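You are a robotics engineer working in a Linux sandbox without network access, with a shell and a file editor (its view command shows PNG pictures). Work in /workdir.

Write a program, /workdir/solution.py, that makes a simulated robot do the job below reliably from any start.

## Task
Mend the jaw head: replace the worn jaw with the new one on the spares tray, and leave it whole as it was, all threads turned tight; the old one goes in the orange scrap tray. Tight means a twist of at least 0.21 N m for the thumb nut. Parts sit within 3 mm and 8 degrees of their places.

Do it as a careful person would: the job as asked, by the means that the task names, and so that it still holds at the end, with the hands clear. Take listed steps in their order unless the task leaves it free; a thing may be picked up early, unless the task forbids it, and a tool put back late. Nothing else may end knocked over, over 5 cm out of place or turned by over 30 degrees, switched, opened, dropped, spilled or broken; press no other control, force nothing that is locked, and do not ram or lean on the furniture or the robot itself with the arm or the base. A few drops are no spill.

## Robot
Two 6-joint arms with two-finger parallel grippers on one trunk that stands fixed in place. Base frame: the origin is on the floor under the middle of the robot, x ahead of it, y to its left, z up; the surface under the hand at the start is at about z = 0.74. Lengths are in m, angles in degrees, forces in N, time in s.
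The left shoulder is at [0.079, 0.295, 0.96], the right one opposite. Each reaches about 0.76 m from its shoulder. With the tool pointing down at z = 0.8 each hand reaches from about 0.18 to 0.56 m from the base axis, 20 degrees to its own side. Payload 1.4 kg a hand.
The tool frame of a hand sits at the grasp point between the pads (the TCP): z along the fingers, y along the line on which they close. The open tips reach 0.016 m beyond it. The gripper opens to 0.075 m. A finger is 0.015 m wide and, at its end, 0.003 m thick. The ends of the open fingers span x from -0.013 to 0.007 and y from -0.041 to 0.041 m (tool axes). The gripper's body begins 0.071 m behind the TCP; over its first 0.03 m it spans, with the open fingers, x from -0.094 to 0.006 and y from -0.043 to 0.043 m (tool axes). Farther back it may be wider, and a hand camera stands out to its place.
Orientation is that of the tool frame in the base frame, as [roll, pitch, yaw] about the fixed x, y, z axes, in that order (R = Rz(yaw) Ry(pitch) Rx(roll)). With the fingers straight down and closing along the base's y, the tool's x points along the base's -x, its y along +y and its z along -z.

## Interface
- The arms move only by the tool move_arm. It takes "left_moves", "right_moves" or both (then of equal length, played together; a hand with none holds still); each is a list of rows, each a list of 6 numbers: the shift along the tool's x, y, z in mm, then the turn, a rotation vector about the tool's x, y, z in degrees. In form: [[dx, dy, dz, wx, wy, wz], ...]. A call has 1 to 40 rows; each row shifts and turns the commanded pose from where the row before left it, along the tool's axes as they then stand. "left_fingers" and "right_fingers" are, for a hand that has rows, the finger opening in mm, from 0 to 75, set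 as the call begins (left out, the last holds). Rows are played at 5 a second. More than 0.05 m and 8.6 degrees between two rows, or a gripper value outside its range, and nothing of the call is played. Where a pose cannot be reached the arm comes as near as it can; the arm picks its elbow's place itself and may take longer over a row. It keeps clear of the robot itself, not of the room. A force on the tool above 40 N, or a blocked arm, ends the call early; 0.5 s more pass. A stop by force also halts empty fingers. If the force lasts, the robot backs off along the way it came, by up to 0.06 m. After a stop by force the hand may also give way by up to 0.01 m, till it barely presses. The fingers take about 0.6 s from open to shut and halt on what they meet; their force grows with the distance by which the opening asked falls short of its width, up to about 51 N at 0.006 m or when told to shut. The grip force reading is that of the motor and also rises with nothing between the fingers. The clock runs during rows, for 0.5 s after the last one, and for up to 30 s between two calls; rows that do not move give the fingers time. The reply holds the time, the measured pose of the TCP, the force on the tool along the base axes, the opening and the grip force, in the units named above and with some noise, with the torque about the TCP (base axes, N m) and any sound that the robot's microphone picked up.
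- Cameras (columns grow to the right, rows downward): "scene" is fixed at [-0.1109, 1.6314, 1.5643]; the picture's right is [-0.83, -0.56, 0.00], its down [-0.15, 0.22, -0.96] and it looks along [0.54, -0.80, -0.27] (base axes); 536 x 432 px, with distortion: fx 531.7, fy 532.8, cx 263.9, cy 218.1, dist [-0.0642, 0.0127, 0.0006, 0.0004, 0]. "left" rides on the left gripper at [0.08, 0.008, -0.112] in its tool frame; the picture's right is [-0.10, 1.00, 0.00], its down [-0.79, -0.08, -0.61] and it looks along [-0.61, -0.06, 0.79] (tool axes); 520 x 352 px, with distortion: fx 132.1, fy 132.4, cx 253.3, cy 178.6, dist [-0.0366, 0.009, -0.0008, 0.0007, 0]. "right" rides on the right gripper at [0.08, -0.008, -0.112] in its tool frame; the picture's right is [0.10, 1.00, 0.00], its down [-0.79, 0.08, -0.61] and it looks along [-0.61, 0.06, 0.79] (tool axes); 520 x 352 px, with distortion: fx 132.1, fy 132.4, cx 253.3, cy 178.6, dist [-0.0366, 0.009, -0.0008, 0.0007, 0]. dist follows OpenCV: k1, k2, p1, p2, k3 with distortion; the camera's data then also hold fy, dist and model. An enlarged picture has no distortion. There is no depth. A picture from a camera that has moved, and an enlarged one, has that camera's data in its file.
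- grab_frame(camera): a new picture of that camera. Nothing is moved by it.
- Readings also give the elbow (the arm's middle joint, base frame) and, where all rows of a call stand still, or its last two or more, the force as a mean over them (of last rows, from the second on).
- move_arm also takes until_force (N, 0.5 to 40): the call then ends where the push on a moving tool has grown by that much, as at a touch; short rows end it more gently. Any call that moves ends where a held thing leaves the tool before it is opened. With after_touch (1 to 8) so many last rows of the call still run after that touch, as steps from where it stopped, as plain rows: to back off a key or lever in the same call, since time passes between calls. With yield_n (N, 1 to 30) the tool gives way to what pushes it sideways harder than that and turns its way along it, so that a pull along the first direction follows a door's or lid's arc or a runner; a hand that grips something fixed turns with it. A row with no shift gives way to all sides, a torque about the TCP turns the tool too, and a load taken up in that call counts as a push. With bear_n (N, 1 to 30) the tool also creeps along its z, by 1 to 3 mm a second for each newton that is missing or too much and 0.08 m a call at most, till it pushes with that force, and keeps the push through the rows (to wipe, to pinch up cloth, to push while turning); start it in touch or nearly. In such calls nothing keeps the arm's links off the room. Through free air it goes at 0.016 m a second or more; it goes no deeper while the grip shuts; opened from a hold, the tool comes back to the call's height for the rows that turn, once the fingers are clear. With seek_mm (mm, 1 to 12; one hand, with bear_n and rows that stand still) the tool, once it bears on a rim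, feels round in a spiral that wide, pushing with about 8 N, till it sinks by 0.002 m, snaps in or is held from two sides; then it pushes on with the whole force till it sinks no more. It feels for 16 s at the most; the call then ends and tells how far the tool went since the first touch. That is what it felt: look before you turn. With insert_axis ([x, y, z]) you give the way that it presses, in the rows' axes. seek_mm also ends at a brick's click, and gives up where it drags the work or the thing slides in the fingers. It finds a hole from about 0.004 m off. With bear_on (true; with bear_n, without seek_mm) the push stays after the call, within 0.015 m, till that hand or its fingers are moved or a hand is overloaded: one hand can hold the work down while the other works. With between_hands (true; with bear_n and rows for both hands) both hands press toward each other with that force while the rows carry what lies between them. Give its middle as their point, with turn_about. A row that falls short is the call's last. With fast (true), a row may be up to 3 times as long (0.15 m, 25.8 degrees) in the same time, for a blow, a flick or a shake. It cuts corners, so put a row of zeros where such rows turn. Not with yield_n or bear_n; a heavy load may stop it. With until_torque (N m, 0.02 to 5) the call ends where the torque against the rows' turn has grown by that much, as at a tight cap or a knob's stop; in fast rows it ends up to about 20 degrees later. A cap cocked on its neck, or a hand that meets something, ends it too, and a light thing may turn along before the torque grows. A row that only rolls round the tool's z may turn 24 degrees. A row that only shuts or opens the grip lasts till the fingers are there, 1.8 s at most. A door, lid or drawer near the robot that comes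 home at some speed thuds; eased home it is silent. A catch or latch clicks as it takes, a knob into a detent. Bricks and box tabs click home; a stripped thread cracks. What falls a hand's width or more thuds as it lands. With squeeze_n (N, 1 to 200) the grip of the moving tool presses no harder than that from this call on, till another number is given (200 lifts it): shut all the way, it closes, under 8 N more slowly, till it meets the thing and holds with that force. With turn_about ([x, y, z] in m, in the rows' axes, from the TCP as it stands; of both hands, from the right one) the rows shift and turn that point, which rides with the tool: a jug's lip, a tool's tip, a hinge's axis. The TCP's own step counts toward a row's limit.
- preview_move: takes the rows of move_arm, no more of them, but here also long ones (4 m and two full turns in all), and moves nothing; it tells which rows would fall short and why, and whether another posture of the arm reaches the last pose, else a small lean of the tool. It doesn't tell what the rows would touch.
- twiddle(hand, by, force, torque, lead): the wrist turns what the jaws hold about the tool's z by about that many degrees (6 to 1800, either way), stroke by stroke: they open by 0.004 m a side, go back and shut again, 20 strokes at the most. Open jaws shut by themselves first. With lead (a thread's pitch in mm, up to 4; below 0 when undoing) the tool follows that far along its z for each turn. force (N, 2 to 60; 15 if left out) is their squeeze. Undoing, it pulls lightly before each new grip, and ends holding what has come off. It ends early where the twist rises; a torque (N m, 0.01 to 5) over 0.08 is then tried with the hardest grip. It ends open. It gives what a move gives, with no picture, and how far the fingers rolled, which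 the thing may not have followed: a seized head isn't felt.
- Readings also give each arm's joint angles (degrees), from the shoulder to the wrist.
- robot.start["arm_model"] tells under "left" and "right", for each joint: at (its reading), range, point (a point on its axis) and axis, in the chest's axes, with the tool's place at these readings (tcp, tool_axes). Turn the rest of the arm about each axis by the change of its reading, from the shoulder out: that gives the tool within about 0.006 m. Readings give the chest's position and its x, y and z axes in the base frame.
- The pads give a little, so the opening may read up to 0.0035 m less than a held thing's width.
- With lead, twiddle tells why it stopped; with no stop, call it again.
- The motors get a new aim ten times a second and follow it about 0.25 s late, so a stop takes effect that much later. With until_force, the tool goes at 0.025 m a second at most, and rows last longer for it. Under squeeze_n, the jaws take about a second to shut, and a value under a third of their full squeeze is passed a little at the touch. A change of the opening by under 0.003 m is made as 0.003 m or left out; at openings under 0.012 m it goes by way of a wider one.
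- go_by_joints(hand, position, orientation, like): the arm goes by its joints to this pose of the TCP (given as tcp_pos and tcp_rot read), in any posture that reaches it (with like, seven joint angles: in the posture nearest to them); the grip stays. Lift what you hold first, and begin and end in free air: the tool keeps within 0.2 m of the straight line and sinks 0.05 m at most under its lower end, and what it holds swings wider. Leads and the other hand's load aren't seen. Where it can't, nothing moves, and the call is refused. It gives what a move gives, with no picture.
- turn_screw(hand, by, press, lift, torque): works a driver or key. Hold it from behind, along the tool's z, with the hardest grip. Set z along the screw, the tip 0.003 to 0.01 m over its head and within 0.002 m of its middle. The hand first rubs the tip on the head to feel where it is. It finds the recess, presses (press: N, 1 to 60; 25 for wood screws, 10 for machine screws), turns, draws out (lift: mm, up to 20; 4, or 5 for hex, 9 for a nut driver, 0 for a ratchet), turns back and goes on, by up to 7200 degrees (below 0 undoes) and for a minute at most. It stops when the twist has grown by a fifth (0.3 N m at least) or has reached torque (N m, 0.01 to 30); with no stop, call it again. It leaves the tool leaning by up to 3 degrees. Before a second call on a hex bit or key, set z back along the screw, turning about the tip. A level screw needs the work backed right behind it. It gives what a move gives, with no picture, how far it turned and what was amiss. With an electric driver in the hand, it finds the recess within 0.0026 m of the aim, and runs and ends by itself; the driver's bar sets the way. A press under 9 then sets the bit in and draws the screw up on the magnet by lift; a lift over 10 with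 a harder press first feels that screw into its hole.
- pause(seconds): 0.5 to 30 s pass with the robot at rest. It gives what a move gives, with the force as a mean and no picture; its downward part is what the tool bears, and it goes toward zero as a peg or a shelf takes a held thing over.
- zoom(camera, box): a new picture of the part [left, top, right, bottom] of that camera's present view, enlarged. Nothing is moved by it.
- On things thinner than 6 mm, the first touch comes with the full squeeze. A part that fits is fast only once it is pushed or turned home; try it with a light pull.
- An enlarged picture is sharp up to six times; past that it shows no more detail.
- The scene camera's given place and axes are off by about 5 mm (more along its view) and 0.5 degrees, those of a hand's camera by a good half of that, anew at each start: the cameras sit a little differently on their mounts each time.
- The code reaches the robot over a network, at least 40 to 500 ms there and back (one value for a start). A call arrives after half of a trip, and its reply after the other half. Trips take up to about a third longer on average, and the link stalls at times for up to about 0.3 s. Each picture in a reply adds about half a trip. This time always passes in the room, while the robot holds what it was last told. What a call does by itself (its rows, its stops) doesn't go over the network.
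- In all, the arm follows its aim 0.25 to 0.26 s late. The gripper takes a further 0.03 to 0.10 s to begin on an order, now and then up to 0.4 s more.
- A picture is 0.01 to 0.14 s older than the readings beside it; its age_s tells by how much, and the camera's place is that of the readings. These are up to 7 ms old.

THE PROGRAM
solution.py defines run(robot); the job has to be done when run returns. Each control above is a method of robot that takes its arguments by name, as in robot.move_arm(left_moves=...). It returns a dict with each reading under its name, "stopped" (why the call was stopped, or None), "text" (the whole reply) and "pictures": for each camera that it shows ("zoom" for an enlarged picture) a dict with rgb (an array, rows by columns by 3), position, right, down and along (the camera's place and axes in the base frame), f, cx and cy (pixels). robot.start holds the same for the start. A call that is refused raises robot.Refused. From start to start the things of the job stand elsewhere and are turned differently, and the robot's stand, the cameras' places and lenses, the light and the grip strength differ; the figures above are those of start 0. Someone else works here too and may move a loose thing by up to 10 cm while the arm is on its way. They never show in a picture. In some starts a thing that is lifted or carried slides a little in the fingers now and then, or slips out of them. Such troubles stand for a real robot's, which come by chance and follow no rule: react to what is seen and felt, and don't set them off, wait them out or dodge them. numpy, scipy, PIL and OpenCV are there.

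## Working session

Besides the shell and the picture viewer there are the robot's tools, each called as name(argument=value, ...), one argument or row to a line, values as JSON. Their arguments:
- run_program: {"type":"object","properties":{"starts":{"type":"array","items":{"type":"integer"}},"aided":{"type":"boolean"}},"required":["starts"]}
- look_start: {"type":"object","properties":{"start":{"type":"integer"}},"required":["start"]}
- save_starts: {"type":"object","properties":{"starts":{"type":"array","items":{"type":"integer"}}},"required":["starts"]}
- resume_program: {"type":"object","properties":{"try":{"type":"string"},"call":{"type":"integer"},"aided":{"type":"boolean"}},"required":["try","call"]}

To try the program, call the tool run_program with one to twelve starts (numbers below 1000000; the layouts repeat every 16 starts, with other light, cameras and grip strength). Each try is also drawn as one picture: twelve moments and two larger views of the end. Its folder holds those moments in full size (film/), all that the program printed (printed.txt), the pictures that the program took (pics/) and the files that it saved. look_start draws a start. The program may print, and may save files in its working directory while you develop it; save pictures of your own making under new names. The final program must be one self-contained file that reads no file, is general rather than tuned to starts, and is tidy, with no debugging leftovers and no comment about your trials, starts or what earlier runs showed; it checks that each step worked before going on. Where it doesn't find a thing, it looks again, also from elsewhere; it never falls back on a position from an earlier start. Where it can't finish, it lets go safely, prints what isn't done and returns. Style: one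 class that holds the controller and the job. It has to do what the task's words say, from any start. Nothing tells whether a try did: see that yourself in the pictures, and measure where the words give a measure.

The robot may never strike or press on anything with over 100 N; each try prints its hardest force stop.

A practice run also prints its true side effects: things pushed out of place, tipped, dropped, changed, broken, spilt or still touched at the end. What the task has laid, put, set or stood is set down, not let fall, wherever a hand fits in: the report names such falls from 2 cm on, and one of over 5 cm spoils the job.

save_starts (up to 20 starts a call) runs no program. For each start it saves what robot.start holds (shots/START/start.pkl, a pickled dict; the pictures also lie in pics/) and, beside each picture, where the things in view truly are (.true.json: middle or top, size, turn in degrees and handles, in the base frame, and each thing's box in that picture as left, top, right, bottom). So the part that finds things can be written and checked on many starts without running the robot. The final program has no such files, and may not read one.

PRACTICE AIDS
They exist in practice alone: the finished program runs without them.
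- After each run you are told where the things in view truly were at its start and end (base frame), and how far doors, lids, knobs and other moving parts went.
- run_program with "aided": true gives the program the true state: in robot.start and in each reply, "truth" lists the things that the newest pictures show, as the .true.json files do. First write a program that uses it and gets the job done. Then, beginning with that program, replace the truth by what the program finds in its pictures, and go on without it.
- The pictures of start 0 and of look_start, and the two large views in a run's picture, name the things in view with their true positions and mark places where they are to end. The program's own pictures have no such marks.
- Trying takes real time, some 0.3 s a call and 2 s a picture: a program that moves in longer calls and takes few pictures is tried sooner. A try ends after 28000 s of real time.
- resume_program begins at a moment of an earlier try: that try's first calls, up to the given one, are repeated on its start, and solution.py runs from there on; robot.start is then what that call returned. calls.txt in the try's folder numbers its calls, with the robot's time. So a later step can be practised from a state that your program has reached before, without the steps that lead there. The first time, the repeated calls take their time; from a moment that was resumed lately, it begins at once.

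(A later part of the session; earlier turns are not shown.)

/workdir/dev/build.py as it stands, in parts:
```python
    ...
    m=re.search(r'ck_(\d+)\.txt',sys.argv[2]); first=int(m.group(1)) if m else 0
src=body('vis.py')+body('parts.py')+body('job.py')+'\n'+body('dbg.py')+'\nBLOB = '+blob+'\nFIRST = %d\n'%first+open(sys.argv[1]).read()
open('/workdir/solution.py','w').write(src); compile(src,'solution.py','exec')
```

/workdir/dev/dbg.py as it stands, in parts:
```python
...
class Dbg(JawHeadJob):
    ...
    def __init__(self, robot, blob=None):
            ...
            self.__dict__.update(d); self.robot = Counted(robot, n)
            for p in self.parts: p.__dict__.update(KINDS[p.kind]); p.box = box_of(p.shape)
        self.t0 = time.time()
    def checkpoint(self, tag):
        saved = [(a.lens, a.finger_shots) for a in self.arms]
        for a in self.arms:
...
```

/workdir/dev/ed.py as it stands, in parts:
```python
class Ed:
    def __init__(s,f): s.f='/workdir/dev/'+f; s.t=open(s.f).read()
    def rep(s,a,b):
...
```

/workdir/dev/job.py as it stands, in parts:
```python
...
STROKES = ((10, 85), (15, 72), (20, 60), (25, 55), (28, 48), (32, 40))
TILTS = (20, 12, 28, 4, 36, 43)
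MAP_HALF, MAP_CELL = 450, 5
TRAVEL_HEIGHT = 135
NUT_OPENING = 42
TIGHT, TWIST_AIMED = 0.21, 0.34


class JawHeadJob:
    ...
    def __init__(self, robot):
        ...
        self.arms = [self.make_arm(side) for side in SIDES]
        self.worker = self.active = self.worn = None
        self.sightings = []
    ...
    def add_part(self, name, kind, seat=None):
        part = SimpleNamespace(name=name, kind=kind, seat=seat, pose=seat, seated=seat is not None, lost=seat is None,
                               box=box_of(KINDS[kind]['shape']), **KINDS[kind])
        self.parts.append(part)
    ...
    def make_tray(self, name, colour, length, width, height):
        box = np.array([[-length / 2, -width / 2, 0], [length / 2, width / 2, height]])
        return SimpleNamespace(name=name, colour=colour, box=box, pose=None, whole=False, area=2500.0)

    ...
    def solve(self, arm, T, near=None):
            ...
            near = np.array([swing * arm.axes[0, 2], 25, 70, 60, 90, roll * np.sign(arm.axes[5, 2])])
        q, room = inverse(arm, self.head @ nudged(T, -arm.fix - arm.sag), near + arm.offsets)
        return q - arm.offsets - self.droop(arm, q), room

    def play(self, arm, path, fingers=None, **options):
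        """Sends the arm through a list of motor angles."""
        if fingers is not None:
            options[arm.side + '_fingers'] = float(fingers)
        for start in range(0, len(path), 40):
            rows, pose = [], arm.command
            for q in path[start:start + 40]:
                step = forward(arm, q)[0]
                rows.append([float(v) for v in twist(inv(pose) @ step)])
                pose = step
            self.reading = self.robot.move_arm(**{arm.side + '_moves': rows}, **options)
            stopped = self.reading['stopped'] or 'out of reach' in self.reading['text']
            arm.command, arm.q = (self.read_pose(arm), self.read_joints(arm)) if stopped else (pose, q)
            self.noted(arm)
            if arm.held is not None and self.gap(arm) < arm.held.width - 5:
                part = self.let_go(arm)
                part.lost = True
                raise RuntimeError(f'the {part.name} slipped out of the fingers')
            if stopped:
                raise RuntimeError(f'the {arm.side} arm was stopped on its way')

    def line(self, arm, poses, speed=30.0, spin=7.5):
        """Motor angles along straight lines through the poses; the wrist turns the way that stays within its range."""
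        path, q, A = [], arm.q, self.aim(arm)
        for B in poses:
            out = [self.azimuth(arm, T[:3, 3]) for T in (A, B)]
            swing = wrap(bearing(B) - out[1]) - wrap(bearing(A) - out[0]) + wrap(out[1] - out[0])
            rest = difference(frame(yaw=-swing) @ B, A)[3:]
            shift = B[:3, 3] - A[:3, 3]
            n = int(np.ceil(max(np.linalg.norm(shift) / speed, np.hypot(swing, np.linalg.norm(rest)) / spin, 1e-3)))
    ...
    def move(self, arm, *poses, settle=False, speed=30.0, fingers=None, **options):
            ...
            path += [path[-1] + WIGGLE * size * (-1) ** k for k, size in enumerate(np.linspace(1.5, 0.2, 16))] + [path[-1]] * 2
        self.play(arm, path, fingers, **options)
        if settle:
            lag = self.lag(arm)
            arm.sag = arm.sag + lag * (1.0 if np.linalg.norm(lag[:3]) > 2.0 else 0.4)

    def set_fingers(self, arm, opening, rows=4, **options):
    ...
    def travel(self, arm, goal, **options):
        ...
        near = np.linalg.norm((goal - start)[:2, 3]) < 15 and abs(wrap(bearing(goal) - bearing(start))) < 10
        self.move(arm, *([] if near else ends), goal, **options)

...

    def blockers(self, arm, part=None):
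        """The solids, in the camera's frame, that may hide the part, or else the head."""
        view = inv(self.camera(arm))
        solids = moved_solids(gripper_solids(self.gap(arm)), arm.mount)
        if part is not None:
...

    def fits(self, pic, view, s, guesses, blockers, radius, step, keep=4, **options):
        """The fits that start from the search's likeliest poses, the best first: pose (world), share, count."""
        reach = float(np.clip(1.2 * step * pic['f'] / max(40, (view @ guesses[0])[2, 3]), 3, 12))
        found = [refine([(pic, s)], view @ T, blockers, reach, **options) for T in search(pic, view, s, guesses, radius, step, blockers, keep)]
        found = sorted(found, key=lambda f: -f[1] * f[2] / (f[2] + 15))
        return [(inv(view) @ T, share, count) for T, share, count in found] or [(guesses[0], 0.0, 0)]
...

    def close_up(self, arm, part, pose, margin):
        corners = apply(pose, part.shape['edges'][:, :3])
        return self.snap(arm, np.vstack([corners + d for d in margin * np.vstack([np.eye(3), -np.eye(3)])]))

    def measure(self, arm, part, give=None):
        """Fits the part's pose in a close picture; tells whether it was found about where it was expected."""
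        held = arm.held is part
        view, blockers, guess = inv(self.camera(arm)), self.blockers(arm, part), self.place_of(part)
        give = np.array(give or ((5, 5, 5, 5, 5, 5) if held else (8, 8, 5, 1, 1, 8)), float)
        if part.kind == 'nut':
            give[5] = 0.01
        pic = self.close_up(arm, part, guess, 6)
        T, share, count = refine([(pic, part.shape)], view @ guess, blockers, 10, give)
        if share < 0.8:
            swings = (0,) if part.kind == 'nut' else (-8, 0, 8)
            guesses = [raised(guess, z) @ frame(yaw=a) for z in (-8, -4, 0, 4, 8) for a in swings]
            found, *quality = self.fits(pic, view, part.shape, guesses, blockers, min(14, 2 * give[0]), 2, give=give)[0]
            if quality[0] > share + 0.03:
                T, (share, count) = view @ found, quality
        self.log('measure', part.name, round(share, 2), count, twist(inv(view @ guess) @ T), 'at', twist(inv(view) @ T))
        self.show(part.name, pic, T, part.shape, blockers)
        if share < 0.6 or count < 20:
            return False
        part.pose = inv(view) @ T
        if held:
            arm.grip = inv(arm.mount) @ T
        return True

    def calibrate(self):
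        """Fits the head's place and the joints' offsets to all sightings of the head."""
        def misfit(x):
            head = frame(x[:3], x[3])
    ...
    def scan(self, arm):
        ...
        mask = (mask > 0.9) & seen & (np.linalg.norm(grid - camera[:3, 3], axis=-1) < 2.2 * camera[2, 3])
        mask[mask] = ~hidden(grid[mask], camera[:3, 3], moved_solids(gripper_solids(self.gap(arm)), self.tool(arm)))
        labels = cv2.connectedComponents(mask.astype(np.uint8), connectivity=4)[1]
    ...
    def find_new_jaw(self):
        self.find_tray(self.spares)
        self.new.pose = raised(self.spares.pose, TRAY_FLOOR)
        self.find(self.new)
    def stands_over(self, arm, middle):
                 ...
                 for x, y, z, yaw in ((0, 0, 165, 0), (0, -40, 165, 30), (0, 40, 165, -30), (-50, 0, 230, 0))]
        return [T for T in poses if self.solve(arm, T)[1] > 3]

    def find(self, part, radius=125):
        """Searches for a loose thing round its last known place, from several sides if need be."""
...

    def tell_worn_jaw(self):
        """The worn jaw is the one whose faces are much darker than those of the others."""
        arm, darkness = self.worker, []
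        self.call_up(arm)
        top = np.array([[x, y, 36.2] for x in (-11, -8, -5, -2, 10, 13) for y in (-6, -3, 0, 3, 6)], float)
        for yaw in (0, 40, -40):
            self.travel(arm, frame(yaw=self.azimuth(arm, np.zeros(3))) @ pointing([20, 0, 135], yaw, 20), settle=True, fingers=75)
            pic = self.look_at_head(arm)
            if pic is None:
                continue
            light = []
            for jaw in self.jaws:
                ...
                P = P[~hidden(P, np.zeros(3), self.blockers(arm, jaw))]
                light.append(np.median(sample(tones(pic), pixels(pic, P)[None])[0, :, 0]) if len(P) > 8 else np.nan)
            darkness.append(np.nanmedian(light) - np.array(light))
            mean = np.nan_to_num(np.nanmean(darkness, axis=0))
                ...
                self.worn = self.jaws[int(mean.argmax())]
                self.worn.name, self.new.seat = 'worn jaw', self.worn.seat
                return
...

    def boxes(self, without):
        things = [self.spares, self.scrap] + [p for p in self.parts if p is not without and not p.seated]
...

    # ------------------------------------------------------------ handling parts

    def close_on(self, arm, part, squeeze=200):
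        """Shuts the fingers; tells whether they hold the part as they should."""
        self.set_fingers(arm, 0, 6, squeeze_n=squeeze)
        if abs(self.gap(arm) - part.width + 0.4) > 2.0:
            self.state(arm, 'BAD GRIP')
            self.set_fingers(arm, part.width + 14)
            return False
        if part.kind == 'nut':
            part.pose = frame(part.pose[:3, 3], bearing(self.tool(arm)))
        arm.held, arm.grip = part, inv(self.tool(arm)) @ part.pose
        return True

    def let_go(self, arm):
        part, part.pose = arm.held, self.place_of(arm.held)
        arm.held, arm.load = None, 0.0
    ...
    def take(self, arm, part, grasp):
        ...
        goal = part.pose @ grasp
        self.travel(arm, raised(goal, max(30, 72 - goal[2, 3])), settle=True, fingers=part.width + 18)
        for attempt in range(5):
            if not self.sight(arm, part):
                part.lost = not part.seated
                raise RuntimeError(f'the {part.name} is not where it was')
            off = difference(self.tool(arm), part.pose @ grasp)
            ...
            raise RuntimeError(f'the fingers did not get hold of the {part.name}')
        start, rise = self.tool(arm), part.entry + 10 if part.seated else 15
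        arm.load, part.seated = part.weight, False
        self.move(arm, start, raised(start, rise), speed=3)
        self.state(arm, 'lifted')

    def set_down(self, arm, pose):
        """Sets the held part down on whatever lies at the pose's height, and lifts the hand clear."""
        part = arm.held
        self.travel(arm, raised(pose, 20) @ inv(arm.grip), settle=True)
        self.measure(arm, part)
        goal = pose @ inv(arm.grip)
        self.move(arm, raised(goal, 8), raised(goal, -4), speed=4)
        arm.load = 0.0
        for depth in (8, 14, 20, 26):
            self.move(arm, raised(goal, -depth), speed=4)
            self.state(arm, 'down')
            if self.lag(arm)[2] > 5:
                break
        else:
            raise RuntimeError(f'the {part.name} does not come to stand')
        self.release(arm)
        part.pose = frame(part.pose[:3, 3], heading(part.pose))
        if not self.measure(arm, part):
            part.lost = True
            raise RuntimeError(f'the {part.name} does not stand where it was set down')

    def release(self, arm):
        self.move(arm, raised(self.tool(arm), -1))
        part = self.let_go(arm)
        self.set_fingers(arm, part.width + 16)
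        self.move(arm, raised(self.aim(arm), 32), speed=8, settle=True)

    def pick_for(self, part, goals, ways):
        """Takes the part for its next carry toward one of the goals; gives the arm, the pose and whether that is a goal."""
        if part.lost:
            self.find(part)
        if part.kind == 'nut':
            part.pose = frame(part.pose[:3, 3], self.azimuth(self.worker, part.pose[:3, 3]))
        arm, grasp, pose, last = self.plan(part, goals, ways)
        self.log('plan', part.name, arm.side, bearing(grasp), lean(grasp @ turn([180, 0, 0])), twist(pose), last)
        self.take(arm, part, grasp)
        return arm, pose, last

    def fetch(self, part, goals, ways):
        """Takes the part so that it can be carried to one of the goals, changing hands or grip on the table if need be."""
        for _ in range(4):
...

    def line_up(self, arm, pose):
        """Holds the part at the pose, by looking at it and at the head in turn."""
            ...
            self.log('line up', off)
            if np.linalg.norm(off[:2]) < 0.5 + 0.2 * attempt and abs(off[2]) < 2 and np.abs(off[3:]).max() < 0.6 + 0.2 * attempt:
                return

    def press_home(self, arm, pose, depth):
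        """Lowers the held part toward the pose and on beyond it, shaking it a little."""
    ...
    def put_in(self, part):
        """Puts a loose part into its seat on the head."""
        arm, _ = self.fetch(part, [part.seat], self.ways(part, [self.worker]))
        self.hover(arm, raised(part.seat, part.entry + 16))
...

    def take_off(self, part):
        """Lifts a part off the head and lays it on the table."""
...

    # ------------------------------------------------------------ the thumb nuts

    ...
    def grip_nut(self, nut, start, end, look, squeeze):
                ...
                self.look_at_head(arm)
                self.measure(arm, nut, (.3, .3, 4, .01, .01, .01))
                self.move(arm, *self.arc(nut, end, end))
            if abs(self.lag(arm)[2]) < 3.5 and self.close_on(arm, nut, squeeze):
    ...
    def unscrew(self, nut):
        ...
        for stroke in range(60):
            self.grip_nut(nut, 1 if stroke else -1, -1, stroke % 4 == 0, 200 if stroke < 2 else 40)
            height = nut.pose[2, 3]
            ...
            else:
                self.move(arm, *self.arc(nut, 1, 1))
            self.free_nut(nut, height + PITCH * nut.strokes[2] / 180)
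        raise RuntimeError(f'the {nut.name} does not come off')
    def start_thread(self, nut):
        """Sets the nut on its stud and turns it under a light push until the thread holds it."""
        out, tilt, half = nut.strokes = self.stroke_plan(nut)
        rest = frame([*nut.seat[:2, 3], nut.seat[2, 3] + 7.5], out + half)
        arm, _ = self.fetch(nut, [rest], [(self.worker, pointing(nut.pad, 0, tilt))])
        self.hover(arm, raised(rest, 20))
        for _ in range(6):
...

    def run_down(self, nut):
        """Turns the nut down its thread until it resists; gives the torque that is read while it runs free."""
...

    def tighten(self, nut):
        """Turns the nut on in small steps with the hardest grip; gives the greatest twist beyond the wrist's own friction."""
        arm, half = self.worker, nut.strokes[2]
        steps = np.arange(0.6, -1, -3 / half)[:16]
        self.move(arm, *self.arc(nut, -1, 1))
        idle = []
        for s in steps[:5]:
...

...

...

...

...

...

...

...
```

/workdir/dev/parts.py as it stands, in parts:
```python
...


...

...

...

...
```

View /tmp/s.png

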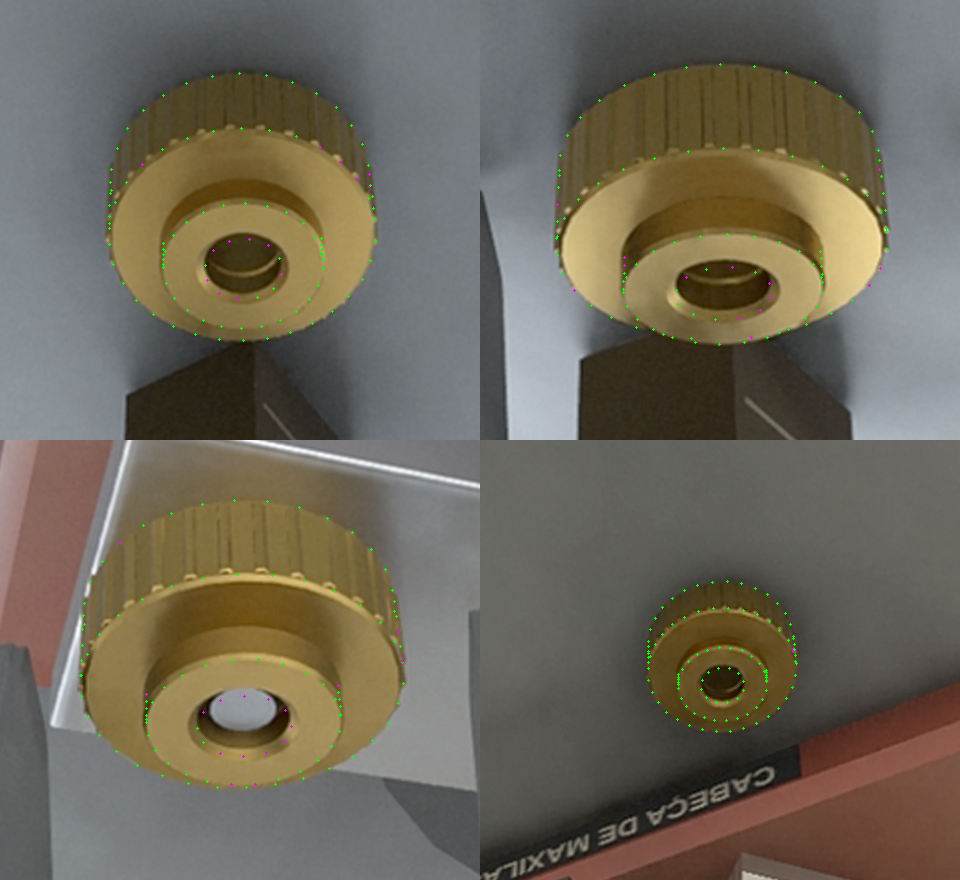

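```bash
cd /workdir; cp dev/job.py dev/job_013.py; cp dev/vis.py dev/vis_013.py; cp dev/parts.py dev/parts_013.py; cat > /tmp/e1.py <<'E'
import sys; sys.path.insert(0,'/workdir/dev')
from ed import Ed
with Ed('vis.py') as e:
    e.rep("from functools import partial\n","from functools import lru_cache, partial\n")
    e.rep('''def wrap(angle''','''def tipped(T, point, rotvec):
    """The pose turned about an outer point."""
    return frame(point) @ turn(rotvec) @ frame(-np.asarray(point)) @ T

def levelled(T, middle):
    """The pose turned about its point middle so that its steepest axis is plumb."""
    k = np.abs(T[2, :3]).argmax()
    swing = np.cross(T[:3, k] * np.sign(T[2, k]), [0, 0, 1])
    size = np.linalg.norm(swing) + 1e-12
    return tipped(T, apply(T, middle), swing / size * np.degrees(np.arcsin(size)))

def wrap(angle''')
    e.rep('''# ---------------------------------------------------------------- pictures
''','''def any_within(points, solids):
    return any((points @ s[:, :3].T < s[:, 3]).all(1).any() for s in solids)

# ---------------------------------------------------------------- pictures
''')
    e.rep('''def search(pic, view, s, guesses, radius, step, blockers=(), keep=4):
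    """Slides each guessed pose (world) level over the table; gives the poses whose edges match best.

    view leads from the world into the camera's frame."""''','''def search(pic, view, s, guesses, radius, step, blockers, keep, colour):
    """Slides each guessed pose (world) level over the table; gives the poses whose edges match best.

    view leads from the world into the camera's frame. With a colour, only edges at that colour count."""''')
    e.rep('''    maps = edge_maps(pic, int(np.clip(round(0.4 * step * pic['f'] / depth), 1, 6)))
''','''    spread = int(np.clip(round(0.4 * step * pic['f'] / depth), 1, 6))
    maps = edge_maps(pic, spread)
    if colour:
        maps *= cv2.dilate(colours(pic)[colour].astype(np.uint8), np.ones((2 * spread + 5,) * 2))
''')
    e.rep('''    for _, T in sorted(found, key=lambda f: -f[0]):
        gaps''','''    for _, T in sorted(found, key=lambda f: -f[0])[:600]:
        gaps''')
    e.rep('''    """Joint angles near q for a tool pose, and how many degrees are left to the nearest limit (below 0: out of reach)."""''',
          '''    """Joint angles near q for a tool pose, and by how much (mm) they miss it."""''')
    e.rep('''            return q, min((q - arm.limits[:, 0]).min(), (arm.limits[:, 1] - q).min())''','''            return q, 0.0''')
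    e.rep("return q, -np.linalg.norm(error)","return q, np.linalg.norm(error)")
    e.rep('''def prism_corners(''','''def tilt_of(T):
    """The tilt of a tool pose, as pointing takes it."""
    z = frame(yaw=-bearing(T))[:3, :3] @ T[:3, 2]
    return np.degrees(np.arctan2(z[0], -z[2]))

def prism_corners(''')
with Ed('parts.py') as e:
    e.rep('''    return shape([circle(0, 0, 15, 4.5, 32), circle(0, 0, 15, 13.7, 32), circle(0, 0, 4.1, 14, 12)], [(0, 0, 15, 4.3, 14)])''',
'''    edges = [circle(0, 0, 15, 4.5, 32), circle(0, 0, 15, 13.7, 32), circle(0, 0, 4.1, 14, 12), circle(0, 0, 9, 0, 28), circle(0, 0, 4.6, 0, 12)]
    return shape(edges, [(0, 0, 15, 4.3, 14), (0, 0, 9, 0, 4.3)])''')
    e.rep('''def gripper_solids(gap):''','''@lru_cache(maxsize=None)
def gripper_solids(gap):''')
    e.between("BASE = base_shape()","ZZZ" if 0 else "TRAY_FLOOR",'''BASE = base_shape()
CAMERA_HOUSING = prism(rect(9, 108, -35, 35), -150, -92)
HEAD_BOX = np.array([[-88.0, -114, 0], [78, 114, 95]])
''')
    i=e.t.index("# period: the turn")
    e.t=e.t[:i]+'''# period: the turn after which it looks the same; falls: the turns after which it can lie when it has fallen over;
# pad: where the fingers take it; yaws: from which sides they put it in; sides: from which others they can lift it;
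# widths: along its y and its x; weight (N) and its middle; entry: how far it slides down to its seat.
KINDS = dict(
    nut=dict(shape=nut_shape(), colour='brass', period=20, step=20, falls=((180, 0, 0), (0, 90, 0)),
             pad=(0, 0, 9), yaws=(0,), sides=(), widths=(30, 30), weight=0.7, middle=(0, 0, 8), entry=12.3),
    bridge=dict(shape=bridge_shape(), colour=None, period=180, step=6, falls=((0, 90, 0),),
                pad=(0, 0, 19), yaws=(0, 180), sides=(), widths=(40, 40), weight=2.4, middle=(0, 0, 9), entry=20.3),
    ring=dict(shape=ring_shape(), colour=None, period=360, step=6, falls=(),
              pad=(-79, 0, 21), yaws=(-80, 80), sides=(-55, 55, -110, 110), widths=(14, 14), weight=1.9, middle=(-12, 0, 5), entry=7.0),
    jaw=dict(shape=jaw_shape(), colour='brass', period=360, step=15, falls=((90, 0, 0), (-90, 0, 0), (0, 90, 0), (0, -90, 0)),
             pad=(1, 0, 23), yaws=(180, 0), sides=(90, -90), widths=(20, 34), weight=1.9, middle=(0, 0, 18), entry=8.0))


def points_of(thing, pose):
    return apply(pose, thing.shape['edges'][:, :3])


def resting(part, T):
    """The part turned as T is, with its middle over the origin and its lowest point on the table."""
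    R = frame(R=T[:3, :3])
    return frame([*-apply(R, part.middle)[:2], -points_of(part, R)[:, 2].min()]) @ R


def lies(part):
    """For each face that the part can rest on, its poses over the origin."""
    poses = [resting(part, turn(fall)) for fall in ((0, 0, 0), *part.falls)]
    return [[frame(yaw=a) @ T for a in range(0, part.period if abs(T[2, 2]) > 0.5 else 360, part.step)] for T in poses]


def width_in(part, grasp):
    return part.widths[int(abs(grasp[0, 1]) > 0.7)]


def laid(part, grasp):
    """How the part comes down on the table in this grasp: as nearly upright as the hand can tilt."""
    tilt = tilt_of(grasp)
    left_over = min((0, 90, -90, 180, -180), key=lambda a: not LOWEST_TILT - 9 < tilt - a < HIGHEST_TILT + 9)
    swing = tilt - np.clip(tilt - left_over, LOWEST_TILT, HIGHEST_TILT)
    return resting(part, turn(frame(yaw=bearing(grasp))[:3, 1] * swing))
'''
    e.rep("PITCH = 1.25\n","PITCH = 1.25\nLOWEST_TILT, HIGHEST_TILT = -39, 45\n")
E
python3 /tmp/e1.py
cat > /tmp/e2.py <<'E'
import sys; sys.path.insert(0,'/workdir/dev')
from ed import Ed
with Ed('job.py') as e:
    e.rep("TILTS = (20, 12, 28, 4, 36, 43)\n","TILTS = (20, 12, 28, 4, 36, 43)\nODD_TILTS = (-10, -25, -45, 51, -135, 141, -70, 110)\n")
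    e.rep('''lost=seat is None,
                               box=''','''lost=seat is None,
                               dropped=False, box=''')
    e.rep('''        return SimpleNamespace(name=name, colour=colour, box=box, pose=None, whole=False, area=2500.0)''',
'''        rim = shape([loop(rect(*box[:, 0] + [d, -d], *box[:, 1] + [d, -d]), height) for d in (1, 6)])
        return SimpleNamespace(name=name, colour=colour, box=box, shape=rim, pose=None, whole=False, area=2500.0)''')
    e.rep('''        return q - arm.offsets - self.droop(arm, q), room
''','''        q = q - arm.offsets - self.droop(arm, q)
        return q, -miss if miss else min((q - arm.limits[:, 0]).min(), (arm.limits[:, 1] - q).min())
''')
    e.rep("q, room = inverse(arm, self.head @ nudged","q, miss = inverse(arm, self.head @ nudged")
    e.between("    def play(","    def line(",'''    def play(self, arm, path, fingers=None, **options):
        """Sends the arm through a list of motor angles; tells whether it got to their end."""
        if fingers is not None:
            options[arm.side + '_fingers'] = float(fingers)
        for start in range(0, len(path), 40):
            rows, pose = [], arm.command
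            for q in np.clip(path[start:start + 40], arm.limits[:, 0] + 1, arm.limits[:, 1] - 1):
                step = forward(arm, q)[0]
                rows.append([float(v) for v in twist(inv(pose) @ step)])
                pose = step
            self.reading = self.robot.move_arm(**{arm.side + '_moves': rows}, **options)
            stopped = self.reading['stopped'] or 'out of reach' in self.reading['text']
            arm.command, arm.q = (self.read_pose(arm), self.read_joints(arm)) if stopped else (pose, q)
            self.noted(arm)
            if arm.held is not None and self.gap(arm) < width_in(arm.held, inv(arm.grip)) - 5:
                part = self.let_go(arm)
                part.dropped = True
                raise self.lose(part, 'slipped out of the fingers')
            if stopped and 'until_torque' in options:
                return False
            if stopped:
                raise RuntimeError(f'the {arm.side} arm was stopped on its way')
        return True

    def lose(self, part, how):
        part.lost, part.seated = True, False
        return RuntimeError(f'the {part.name} {how}')

''')
    e.rep('''        self.play(arm, path, fingers, **options)
        if settle:
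            lag = self.lag(arm)
            arm.sag = arm.sag + lag * (1.0 if np.linalg.norm(lag[:3]) > 2.0 else 0.4)
''','''        arrived = self.play(arm, path, fingers, **options)
        if settle:
            lag = self.lag(arm)
            arm.sag = arm.sag + lag * (1.0 if np.linalg.norm(lag[:3]) > 2.0 else 0.4)
        return arrived
''')
    e.rep("        self.move(arm, *([] if near else ends), goal, **options)","        self.move(arm, *([] if near else ends), goal, speed=30.0 if arm.held is None else 15.0, **options)")
    e.rep("solids = moved_solids(gripper_solids(self.gap(arm)), arm.mount)","solids = self.hand_in_view(arm)")
    e.rep('''    def blockers(self, arm, part=None):''','''    def hand_in_view(self, arm):
        return moved_solids(gripper_solids(round(self.gap(arm), 1)), arm.mount)

    def blockers(self, arm, part=None):''')
    e.rep("~hidden(grid[mask], camera[:3, 3], moved_solids(gripper_solids(self.gap(arm)), self.tool(arm)))","~hidden(apply(inv(camera), grid[mask]), np.zeros(3), self.hand_in_view(arm))")
    e.rep("radius, step, keep=4, **options):","radius, step, keep=4, colour=None, **options):")
    e.rep('''        found = [refine([(pic, s)], view @ T, blockers, reach, **options) for T in search(pic, view, s, guesses, radius, step, blockers, keep)]
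''','''        likeliest = search(pic, view, s, guesses, radius, step, blockers, keep, colour)
        found = [refine([(pic, s)], view @ T, blockers, reach, **options) for T in likeliest]
''')
    e.between("    def close_up(","    def calibrate(",'''    def close_up(self, arm, part, pose, margin):
        return self.snap(arm, np.vstack([points_of(part, pose) + d for d in margin * np.vstack([np.eye(3), -np.eye(3)])]))

    def leeway(self, pose, give=(8, 8, 5, 1, 1, 8)):
        """How far a part that lies level may be off (mm, degrees), in its own axes."""
        return np.sqrt(np.square(np.reshape(give, (2, 3))) @ np.square(pose[:3, :3])).ravel()

    def measure(self, arm, part, give=None):
        """Fits the part's pose in a close picture; tells whether it was found about where it was expected."""
        held = arm.held is part
        view, blockers, guess = inv(self.camera(arm)), self.blockers(arm, part), self.place_of(part)
        give = np.array(give, float) if give else np.full(6, 5.0) if held else self.leeway(guess)
        pic = self.close_up(arm, part, guess, 8)
        T, share, count = refine([(pic, part.shape)], view @ guess, blockers, 10, give)
        if share < 0.8:
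            swings = [self.tool(arm)[:3, 1] * a for a in (-24, -16, -8, 8, 16, 24)] if held else []
            swings += [(0, 0, a) for a in (-8, 0, 8)]
            guesses = [raised(tipped(guess, apply(guess, part.pad), s), z) for s in swings for z in (-8, -4, 0, 4, 8)]
            found, *quality = self.fits(pic, view, part.shape, guesses, blockers, min(14, 2 * give[0]), 2, give=give)[0]
            if quality[0] > share + 0.03:
                T, (share, count) = view @ found, quality
        self.log('measure', part.name, round(share, 2), count, twist(inv(view @ guess) @ T), 'at', twist(inv(view) @ T))
        self.show(part.name, pic, T, part.shape, blockers)
        if share < 0.64 or count < 20:
            return False
        part.pose = inv(view) @ T
        if held:
            arm.grip = inv(arm.mount) @ T
        return True

''')
    e.rep("        return [T for T in poses if self.solve(arm, T)[1] > 3]\n","        return [T for T in poses if self.solve(arm, T)[1] > 3 and self.clear_of_trunk(arm, T)]\n")
    e.between("    def find(self, part","    def tell_worn_jaw(",'''    def find(self, part):
        """Searches for a loose part from several sides of its last known place, then ever farther from it."""
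        last = part.pose[:3, 3] * [1, 1, 0]
        places = [last + d for d in sorted(lattice(400, 170), key=np.linalg.norm)]
        places = [p for p in places[1:] if apply(self.head, p)[0] > 160 and min(self.span(arm, p) for arm in self.arms) < 620]
        near = [p for p in places if np.linalg.norm(p - last) < 250]
        for place, views in [(last, slice(0, 2)), *[(p, slice(0, 1)) for p in near], (last, slice(2, 4)), *[(p, slice(1, 2)) for p in places]]:
            arm = self.nearest_arm(place)
            for stand in self.stands_over(arm, place)[views]:
                self.travel(arm, stand, settle=True, fingers=75)
                self.scan(arm)
                for rough in self.spot(arm, part, place):
                    pose = self.make_out(arm, part, rough)
                    if pose is not None:
                        return self.note_found(part, pose)
        raise RuntimeError(f'the {part.name} was not found')

    def spot(self, arm, part, place):
        """The likeliest poses of a part that lies in any way near the place, on the table or on the head."""
        middles = place + lattice(125, 50)
        pic = self.snap(arm, np.vstack([p + prism_corners(ngon(0, 0, 36 + part.box[1, 1], 4), 0, 40) for p in middles]))
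        on_head = middles[box_distance(middles, np.eye(4), HEAD_BOX) < 10]
        view, rough = inv(self.camera(arm)), []
        for points in [middles] + [on_head + [0, 0, z] for z in (20, 55, 75) if len(on_head)]:
            guesses = [frame(p) @ T for p in points for poses in lies(part) for T in poses]
            rough += self.fits(pic, view, part.shape, guesses, self.hand_in_view(arm), 36, 3, 8, part.colour, give=(8, 8, 8, 3, 3, 3))
        eye = self.camera(arm)[:3, 3]

        def sight_line(thing, pose):
            line = apply(pose, thing.middle) - eye
            return line / np.linalg.norm(line)

        taken = [sight_line(p, p.pose) for p in self.parts if p.kind == part.kind and p is not part and not p.lost]
        poses = []
        for pose, share, count in sorted(rough, key=lambda f: -f[1] * f[2] / (f[2] + 15)):
            if share > 0.55 and all(np.linalg.norm(sight_line(part, pose) - line) > 0.05 for line in taken):
                taken.append(sight_line(part, pose))
                poses.append(pose)
                self.log('rough', round(share, 2), count, twist(pose))
        self.show('search ' + part.name, pic, view @ (poses or [part.pose])[0], part.shape, self.hand_in_view(arm))
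        return poses[:3]

    def make_out(self, arm, part, rough):
        """Tells from a close picture just how the part lies at a rough pose, level or leaning; None if it is not there."""
        pic, view, blockers = self.close_up(arm, part, rough, 14), inv(self.camera(arm)), self.blockers(arm, part)
        middle, level = apply(rough, part.middle), points_of(part, rough)[:, 2].min()
        line = self.camera(arm)[:3, 3] - middle

        def merit(fit):
            return (fit[1] - 0.5) * fit[2]

        found = []
        for poses in lies(part):
            height = apply(poses[0], part.middle)[2]
            feet = [middle + line * (level + z + height - middle[2]) / line[2] - [0, 0, height] for z in (-8, 0, 8)]
            guesses = [frame(p) @ T for p in feet for T in poses]
            found.append(max(self.fits(pic, view, part.shape, guesses, blockers, 12, 2, give=self.leeway(poses[0])), key=merit))
        pose, share, count = max(found, key=merit)
        if share < 0.85:
            swings = lattice(48, 16)[:, [0, 1, 2]]
            guesses = [tipped(T, apply(T, part.middle), s) for T, _, _ in found for s in swings]
            leaning = max(self.fits(pic, view, part.shape, guesses, blockers, 10, 2, 8, give=(8, 8, 8, 8, 8, 8)), key=merit)
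            if leaning[1] > share + 0.08:
                pose, share, count = leaning
        self.log('found', part.name, share, count, twist(pose), [(round(f[1], 2), f[2]) for f in found])
        self.show('found ' + part.name, pic, view @ pose, part.shape, blockers)
        if share < 0.76 or count < 30:
            return None
        if part.colour:
            inner = 0.8 * seen_edges(pic, view @ pose, part.shape, blockers)[:, :3] + 0.2 * np.array(part.middle)
            if sample(colours(pic)[part.colour].astype(np.float32), pixels(pic, apply(view @ pose, inner))[None]).mean() < 0.35:
                return None
        return pose

    def note_found(self, part, pose):
        swing = heading(pose) - heading(part.pose)
        part.pose, part.lost = pose @ frame(yaw=wrap(swing, part.period) - swing if lean(pose) < 45 else 0), False
        off = pose[:3, 3] - part.seat[:3, 3] if part.kind == 'nut' else np.inf * np.ones(3)
        part.seated = np.linalg.norm(off[:2]) < 7 and abs(off[2]) < 14 and lean(pose) < 12

''')
    e.rep('''        """The worn jaw is the one whose faces are much darker than those of the others."""
        arm, darkness = self.worker, []''','''        """The worn jaw is the one whose top is much darker and less yellow than those of the others."""
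        arm, dullness = self.worker, []''')
    e.rep("light = []","shine = []")
    e.rep("light.append(np.median(sample(tones(pic), pixels(pic, P)[None])[0, :, 0]) if len(P) > 8 else np.nan)","shine.append(np.median(sample(tones(pic), pixels(pic, P)[None])[0] @ [1, 0, 1.5]) if len(P) > 8 else np.nan)")
    e.between("            darkness.append(","                self.worn = ","""            dullness.append(np.nanmedian(shine) - np.array(shine))
            mean = np.nan_to_num(np.nanmean(dullness, axis=0))
            self.log('darkness', dullness[-1])
            if len(dullness) > 1 and np.diff(np.sort(mean))[-1] > 0.2:
""")
    e.rep("self.worn.name, self.new.seat = 'worn jaw', self.worn.seat","self.worn.name, self.worn.colour, self.new.seat = 'worn jaw', None, self.worn.seat")
    e.between("    def boxes(","    # ------------------------------------------------------------ handling parts",'''    def things_but(self, part):
        return [t for t in (self.spares, self.scrap, *self.parts) if t is not part and t.pose is not None]

    def clear_of_trunk(self, arm, T):
        return apply(self.head, (T @ inv(arm.mount))[:3, 3])[0] > 205 and apply(self.head, T[:3, 3])[0] > 230

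    def room(self, arm, part, pose, grasp):
        """Degrees left to the joints' limits at and above a grasp; far below 0 where the hand would touch something."""
        T = pose @ grasp
        roll = wrap(bearing(T) - self.azimuth(arm, T[:3, 3]))
        if T[2, 2] > -0.64 or abs(T[2, 1]) > 0.55 or abs(roll) > 125 or self.span(arm, T[:3, 3]) > 680:
            return -90.0
        if (T @ inv(arm.mount))[2, 3] < 28 or apply(T, [-94, 0, -71])[2] < 8 or not self.clear_of_trunk(arm, T):
            return -90.0
        points = np.vstack([BASE['edges'][:, :3]] + [points_of(t, t.pose) for t in self.things_but(part)])
        hand = gripper_solids(width_in(part, grasp) + 18) + [CAMERA_HOUSING]
        if any(any_within(apply(inv(raised(T, z)), points), hand) for z in (0, 15, 30, 50)):
            return -90.0
        room = self.solve(arm, raised(T, -5))[1]
        return room if room < 0 else min(room, self.solve(arm, raised(T, max(40, TRAVEL_HEIGHT - T[2, 3])))[1])

    def ways(self, part, arms, odd=False):
        """The ways (arm, the tool's pose in the part's frame) of holding the part, the handiest first.

        The odd ones serve for a part that has fallen over or lies in a tight place."""
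        up = part.pose[2, :3] if odd else np.zeros(3)
        pad = part.pad + up * max(0, 10 - part.pad @ up + (part.shape['edges'][:, :3] @ up).min())
        sides = [part.yaws, part.sides] if odd else [part.yaws]
        return [(arm, pointing(pad, yaw, tilt)) for yaws in sides for tilt in TILTS + ODD_TILTS * odd for yaw in yaws for arm in arms]

    def taking(self, arm, part, grasp, least):
        """The grasp, if it has this much room where the part lies; a nut may be taken from any side."""
        def awkwardness(twin):
            T = part.pose @ twin
            return abs(wrap(bearing(T) - self.azimuth(arm, T[:3, 3]))) + 300 * abs(T[2, 1])

        twins = [frame(yaw=a) @ grasp for a in range(0, 360, 10 if part.kind == 'nut' else 360)]
        return next((twin for twin in sorted(twins, key=awkwardness) if self.room(arm, part, part.pose, twin) > least), None)

    def free_spots(self, part, cost, turns):
        """Poses on the bare table that keep clear of everything else, place by place in the order of their cost."""
        ticks = np.arange(-MAP_HALF, MAP_HALF + 1, MAP_CELL)
        grid = np.stack(np.broadcast_arrays(ticks[:, None], ticks[None, :], 0.0), -1)
        space = cv2.distanceTransform(np.pad(self.bare, 1).astype(np.uint8), cv2.DIST_L2, 5)[1:-1, 1:-1] * MAP_CELL + 12
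        boxes = [(np.eye(4), HEAD_BOX)] + [(t.pose, t.box) for t in self.things_but(part)]
        space = np.min([space, *[box_distance(grid, *box) for box in boxes]], axis=0)
        usable = (space > 35) & (apply(self.head, grid)[..., 0] > 280)

        def clear(pose, margin):
            cells = np.rint((points_of(part, pose)[::3, :2] + MAP_HALF) / MAP_CELL).astype(int)
            return space[tuple(np.clip(cells, 0, len(ticks) - 1).T)].min() > margin

        choices = [(cost(p) + extra, margin, p) for p in grid[::3, ::3][usable[::3, ::3]] for margin, extra in ((42, 0), (28, 70))]
        for _, margin, p in sorted(choices, key=lambda c: c[0]):
            poses = [frame(p) @ T for T in turns if clear(frame(p) @ T, margin)]
            if poses:
                yield poses

    def plan(self, part, goals, ways):
        """The next carry that brings the part nearer to one of the goals: arm, grasp, pose, and whether that is a goal."""
        for least in (12, 8, 4):
            ends = []
            for arm, grasp in ways:
                goal = next((g for g in goals if self.room(arm, part, g, grasp) > least), None)
                if goal is not None:
                    ends.append((arm, grasp))
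                    taking = self.taking(arm, part, grasp, least) if lean(part.pose) < 45 else None
                    if taking is not None:
                        return arm, taking, goal, True
            for carry in self.relays(part, ends[0], least) if ends else ():
                return *carry, False
        raise RuntimeError(f'there is no way to carry the {part.name}')

    def relays(self, part, end, least):
        """Carries (arm, grasp, pose) to the bare table after which the way end can take the part.

        A part that has fallen over is stood up by quarter turns about the line on which the fingers close."""
        def quarters(grasp):
            return round(lean(laid(part, grasp)) / 90)

        ways = sorted(self.ways(part, sorted(self.arms, key=lambda arm: arm is not self.active), odd=True), key=lambda w: quarters(w[1]))
        takings = ((arm, grasp, self.taking(arm, part, grasp, least)) for arm, grasp in ways)
        for arm, grasp, taking in islice((t for t in takings if t[2] is not None), 4):
            nexts = [w for w in ways if w[0] is arm and quarters(w[1]) == quarters(grasp) - 1] or [end]
            arms, down = (arm, nexts[0][0]), laid(part, grasp)
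            spots = self.free_spots(part, lambda p: max(abs(self.span(a, p) - 340) for a in arms) + 0.1 * np.linalg.norm(p - part.pose[:3, 3]),
                                    [frame(yaw=a) @ down for a in range(0, 360, 10)])
            for poses in islice(spots, 40):
                rooms = [self.room(arm, part, T, grasp) for T in poses]
                rooms = [room if room < least else min(room, max(self.room(a, part, levelled(T, part.middle), g) for a, g in nexts))
                         for room, T in zip(rooms, poses)]
                if max(rooms) > least:
                    yield arm, taking, poses[int(np.argmax(rooms))]

    def spot_aside(self, arm, part):
        """A free place for the held part, nearby and out of the other arm's way."""
        other, here, grasp = next(a for a in self.arms if a is not arm), self.place_of(part)[:3, 3] * [1, 1, 0], inv(arm.grip)
        down = laid(part, grasp)
        turns = [frame(yaw=bearing(self.tool(arm)) - bearing(down @ grasp) + a) @ down for a in sorted(range(-150, 181, 30), key=abs)]
        for poses in self.free_spots(part, lambda p: np.linalg.norm(p - here) + max(0, 600 - self.span(other, p)), turns):
            for pose in poses:
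                if self.room(arm, part, pose, grasp) > 16:
                    return pose
        raise RuntimeError(f'there is no room to lay the {part.name} down')

''')
    e.between("    def close_on(","    def let_go(",'''    def close_on(self, arm, part, squeeze=200):
        """Shuts the fingers; tells whether they hold the part as they should."""
        grasp = inv(part.pose) @ self.tool(arm)
        self.set_fingers(arm, 0, 6, squeeze_n=squeeze)
        if abs(self.gap(arm) - width_in(part, grasp) + 0.4) > 2.0:
            self.state(arm, 'BAD GRIP')
            self.set_fingers(arm, width_in(part, grasp) + 14)
            return False
        if part.kind == 'nut':
            part.pose = part.pose @ frame(yaw=bearing(grasp))
        arm.held, arm.grip = part, inv(self.tool(arm)) @ part.pose
        return True

''')
    e.rep("fingers=part.width + 18)","fingers=width_in(part, grasp) + 18)")
    e.rep('''                part.lost = not part.seated
                raise RuntimeError(f'the {part.name} is not where it was')''','''                raise RuntimeError('the head is not in view') if part.seated else self.lose(part, 'is not where it was')''')
    e.rep('''        start, rise = self.tool(arm), part.entry + 10 if part.seated else 15
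        arm.load, part.seated = part.weight, False
        self.move(arm, start, raised(start, rise), speed=3)''','''        start = self.tool(arm)
        arm.load, part.seated = part.weight, False
        self.move(arm, start, raised(start, part.entry + 10), speed=3)''')
    e.between("    def set_down(","    def line_up(",'''    def set_down(self, arm, pose):
        """Sets the held part down on whatever lies at the pose's height, and lifts the hand clear."""
        part = arm.held
        self.travel(arm, raised(pose, 25) @ inv(arm.grip), settle=True)
        self.measure(arm, part)
        goal = pose @ inv(arm.grip)
        self.move(arm, raised(goal, 8), raised(goal, -4), speed=4)
        arm.load = 0.0
        for depth in (8, 14, 20, 26):
            self.move(arm, raised(goal, -depth), speed=4)
            self.state(arm, 'down')
            if self.lag(arm)[2] > 5:
                break
        if self.lag(arm)[2] <= 5 or self.place_of(part)[2, 3] > pose[2, 3] + 9:
            arm.load = part.weight
            for x, y in np.rint((points_of(part, pose)[:, :2] + MAP_HALF) / MAP_CELL).astype(int):
                self.bare[x - 2:x + 3, y - 2:y + 3] = False
            raise RuntimeError(f'the {part.name} does not come to stand there')
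        self.release(arm)
        part.pose, part.dropped = levelled(part.pose, part.middle), False
        if lean(pose) > 2 or not self.measure(arm, part):
            part.lost = True
            self.find(part)

    def release(self, arm):
        self.move(arm, raised(self.tool(arm), -1))
        opening = self.gap(arm) + 16
        self.let_go(arm)
        self.set_fingers(arm, opening)
        self.move(arm, raised(self.aim(arm), 32), speed=8, settle=True)

    def pick_for(self, part, goals, ways):
        """Takes the part for its next carry toward one of the goals; gives the arm, the pose and whether that is a goal."""
        if part.lost:
            self.find(part)
        arm, grasp, pose, last = self.plan(part, goals, ways)
        self.log('plan', part.name, arm.side, bearing(grasp), tilt_of(grasp), twist(pose), last)
        self.take(arm, part, grasp)
        return arm, pose, last

    def fetch(self, part, goals, ways):
        """Takes the part so that it can be carried to one of the goals, changing hands or grip on the table if need be."""
        for _ in range(7):
            arm, pose, last = self.pick_for(part, goals, ways)
            if last:
                return arm, pose
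            self.set_down(arm, pose)
        raise RuntimeError(f'the {part.name} could not be brought within reach')

    def homing(self, part):
        """The goal of a part on the head, and the ways of holding it for that."""
        if part.kind != 'nut':
            return [part.seat], self.ways(part, [self.worker])
        out, tilt, half = self.stroke_plan(part)
        return [raised(part.seat, THREAD_LENGTH) @ frame(yaw=out + half)], [(self.worker, pointing(part.pad, 0, tilt))]

''')
    e.rep('''            if np.linalg.norm(off[:2]) < 0.5 + 0.2 * attempt and abs(off[2]) < 2 and np.abs(off[3:]).max() < 0.6 + 0.2 * attempt:
                return
''','''            if np.linalg.norm(off[:2]) < 0.5 + 0.2 * attempt and abs(off[2]) < 2 and np.abs(off[3:]).max() < 0.6 + 0.2 * attempt:
                return
        raise RuntimeError(f'the {part.name} cannot be lined up')
''')
    e.rep('''        part = arm.held
        for attempt in range(5):
            self.move(arm, pose @ inv(arm.grip), settle=True, speed=8)''','''        part = arm.held
        for attempt in range(9):
            self.move(arm, pose @ inv(arm.grip), settle=True, speed=8)''')
    e.rep("self.fetch(part, [part.seat], self.ways(part, [self.worker]))","self.fetch(part, *self.homing(part))")
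    e.between("    def take_off(","    # ------------------------------------------------------------ the thumb nuts",'''    def lies_on_head(self, part):
        if part.lost:
            self.find(part)
        points = points_of(part, part.pose)
        return points[:, 2].min() > 8 and box_distance(points * [1, 1, 0], np.eye(4), HEAD_BOX).min() == 0

    def take_off(self, part):
        """Lifts a part off the head and lays it on the table."""
        if not self.lies_on_head(part):
            return
        if part.kind == 'nut' and part.seated:
            arm, aside = self.unscrew(part), True
        else:
            arm, pose, aside = self.pick_for(part, *self.homing(part))
        self.set_down(arm, self.spot_aside(arm, part) if aside else pose)

''')
    e.rep('''                self.measure(arm, nut, (.3, .3, 4, .01, .01, .01))
''','''                if not self.measure(arm, nut, (.3, .3, 4, .01, .01, .01)):
                    raise self.lose(nut, 'is not seen on its stud')
''')
    e.rep("self.grip_nut(nut, 1 if stroke else -1, -1, stroke % 4 == 0, 200 if stroke < 2 else 40)","self.grip_nut(nut, 1 if stroke else -1, -1, stroke % 4 == 0, 200)")
    e.between("        out, tilt, half = nut.strokes = self.stroke_plan(nut)","        self.hover(arm, raised(rest, 20))",'''        arm, rest = self.fetch(nut, *self.homing(nut))
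        _, _, half = nut.strokes = self.stroke_plan(nut)
''')
    e.between("    def run_down(","    def tighten(",'''    def runs_free(self, nut, look):
        """One full stroke down the thread, unless the nut is all but down; tells whether it ran without resisting."""
        self.grip_nut(nut, -1, 1, look, 30)
        height = nut.pose[2, 3]
        free = height > nut.seat[2, 3] + 0.5 and self.move(self.worker, *self.arc(nut, 1, -1), until_torque=0.15)
        self.state(self.worker, 'turned')
        self.free_nut(nut, height - free * PITCH * nut.strokes[2] / 180)
        return free

''')
    e.rep("steps = np.arange(0.6, -1, -3 / half)[:16]","steps = np.arange(0.6, -1, -3 / half)")
    e.rep("        self.move(arm, *self.arc(nut, -1, 1))\n        idle = []","        self.move(arm, *self.arc(nut, 1, 1))\n        idle = []")
    e.rep('''        self.free_nut(nut, height)
        self.move(arm, *self.arc(nut, s, s, 28), speed=8)
''','''        self.free_nut(nut, height)
''')
    e.between("    def screw_on(","    # ------------------------------------------------------------ the job",'''    def screw_on(self, nut):
        """Turns the nut down and tight; one that sticks or spins high up on the stud is taken off again."""
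        if nut.lost:
            self.find(nut)
        if nut.seated:
            self.reach_for(nut, -1)
        else:
            self.start_thread(nut)
        heights, tight = [], False
        while not tight and (len(heights) < 12 or heights[-1] < heights[-12] - 0.8):
            tight = not self.runs_free(nut, len(heights) % 4 == 0) and self.tighten(nut) > TIGHT + 0.06
            heights.append(nut.pose[2, 3])
        if heights[-1] > nut.seat[2, 3] + 2:
            self.unscrew(nut)
            raise RuntimeError(f'the {nut.name} does not run down its thread')
        self.move(self.worker, raised(self.aim(self.worker), 28), speed=8)
        if not tight:
            raise RuntimeError(f'the {nut.name} does not come tight')

''')
    e.rep("        return [frame(apply(self.scrap.pose, d + [0, 0, TRAY_FLOOR])","        return [frame(apply(self.scrap.pose, d + [0, 0, TRAY_FLOOR])")
    e.between("    def lift_out_worn(","    def regroup(",'''    def into_scrap_tray(self, arm, pose):
        """Sets the held jaw down in the tray, after a look from above that the tray is still there."""
        self.travel(arm, raised(pose, 75) @ inv(arm.grip))
        pic, camera = self.wide(arm), self.camera(arm)
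        orange, seen, grid = plan_view(pic, camera, colours(pic)['orange'], self.scrap.pose[:2, 3], 90, 4, TRAY_FLOOR)
        seen &= box_distance(grid, self.scrap.pose, self.scrap.box * [0.88, 0.85, 1]) < 0.1
        seen[seen] = ~hidden(apply(inv(camera), grid[seen]), np.zeros(3), self.blockers(arm), -2)
        self.log('tray share', orange[seen].mean(), seen.sum())
        self.show('tray', pic, inv(camera) @ self.scrap.pose, self.scrap.shape, [])
        if seen.sum() < 100 or orange[seen].mean() < 0.85:
            raise RuntimeError('the scrap tray is not where it was')
        self.set_down(arm, pose)

    def lift_out_worn(self):
        if self.lies_on_head(self.worn):
            arm, pose, last = self.pick_for(self.worn, self.scrap_places(), self.ways(self.worn, self.arms))
            (self.into_scrap_tray if last else self.set_down)(arm, pose)

    def check_jaws(self):
        """Looks whether each jaw sits in its pocket, and puts in again one that does not."""
        arm = self.worker
        self.call_up(arm)
        unchecked = [jaw for jaw in (*self.jaws, self.new) if jaw is not self.worn]
        for stand in self.stands_over_jaws():
            if any(jaw.seated for jaw in unchecked):
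                self.travel(arm, stand, settle=True, fingers=75)
                unchecked = [jaw for jaw in unchecked if not (jaw.seated and self.sits(arm, jaw, (3, 3, 3, 3, 3, 3)))]
                for jaw in (*self.jaws, self.new):
                    jaw.pose = jaw.seat if jaw.seated else jaw.pose
        for jaw in unchecked:
            self.lose(jaw, 'is out of its pocket')
            self.put_in(jaw)

    def scrap_worn(self):
        worn, tray = self.worn, self.scrap
        for _ in range(3):
            self.find_tray(tray)
            if worn.lost:
                self.find(worn)
            if box_distance(apply(worn.pose, worn.middle), tray.pose, tray.box * [0.85, 0.8, 1]) == 0 and not worn.dropped:
                return
            self.into_scrap_tray(*self.fetch(worn, self.scrap_places(), self.ways(worn, self.arms)))
        raise RuntimeError('the worn jaw is not in the scrap tray')

''')
    e.rep('''        for yaw in (0, 40, -40):
            self.travel(arm, frame(yaw=self.azimuth(arm, np.zeros(3))) @ pointing([20, 0, 135], yaw, 20), settle=True, fingers=75)
''','''        for stand in self.stands_over_jaws():
            self.travel(arm, stand, settle=True, fingers=75)
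''')
    e.rep('''    def tell_worn_jaw(self):''','''    def stands_over_jaws(self):
        return [frame(yaw=self.azimuth(self.worker, np.zeros(3))) @ pointing([20, 0, 135], yaw, 20) for yaw in (0, 40, -40)]

    def tell_worn_jaw(self):''')
    e.rep('''                ('put the cam ring back',''','''                ('check that all jaws sit in their pockets', self.check_jaws),
                ('put the cam ring back',''')
    e.rep("partial(self.check_tight, self.nuts[0])","partial(self.screw_on, self.nuts[0])")
    e.rep("NUT_OPENING = 42\n","NUT_OPENING = 42\nTHREAD_LENGTH = 7.5\n")
    e.rep("swings = lattice(48, 16)[:, [0, 1, 2]]\n            guesses = [tipped(T, apply(T, part.middle), s) for T, _, _ in found for s in swings]","guesses = [tipped(T, apply(T, part.middle), s) for T, _, _ in found for s in lattice(48, 16)]")
with Ed('dbg.py') as e:
    e.rep("for p in self.parts: p.__dict__.update(KINDS[p.kind]); p.box = box_of(p.shape)","""for p in self.parts:
                p.__dict__.update(KINDS[p.kind]); p.box = box_of(p.shape); p.__dict__.setdefault('dropped', False)
                if p is self.worn: p.colour = None
            for t in (self.spares, self.scrap): t.shape = self.make_tray('', '', *(2 * t.box[1, :2]), t.box[1, 2]).shape""")
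E
python3 /tmp/e2.py && python3 dev/build.py dev/full.py && grep -n "\.width\b" dev/job.py
```

```text
(no output)
```

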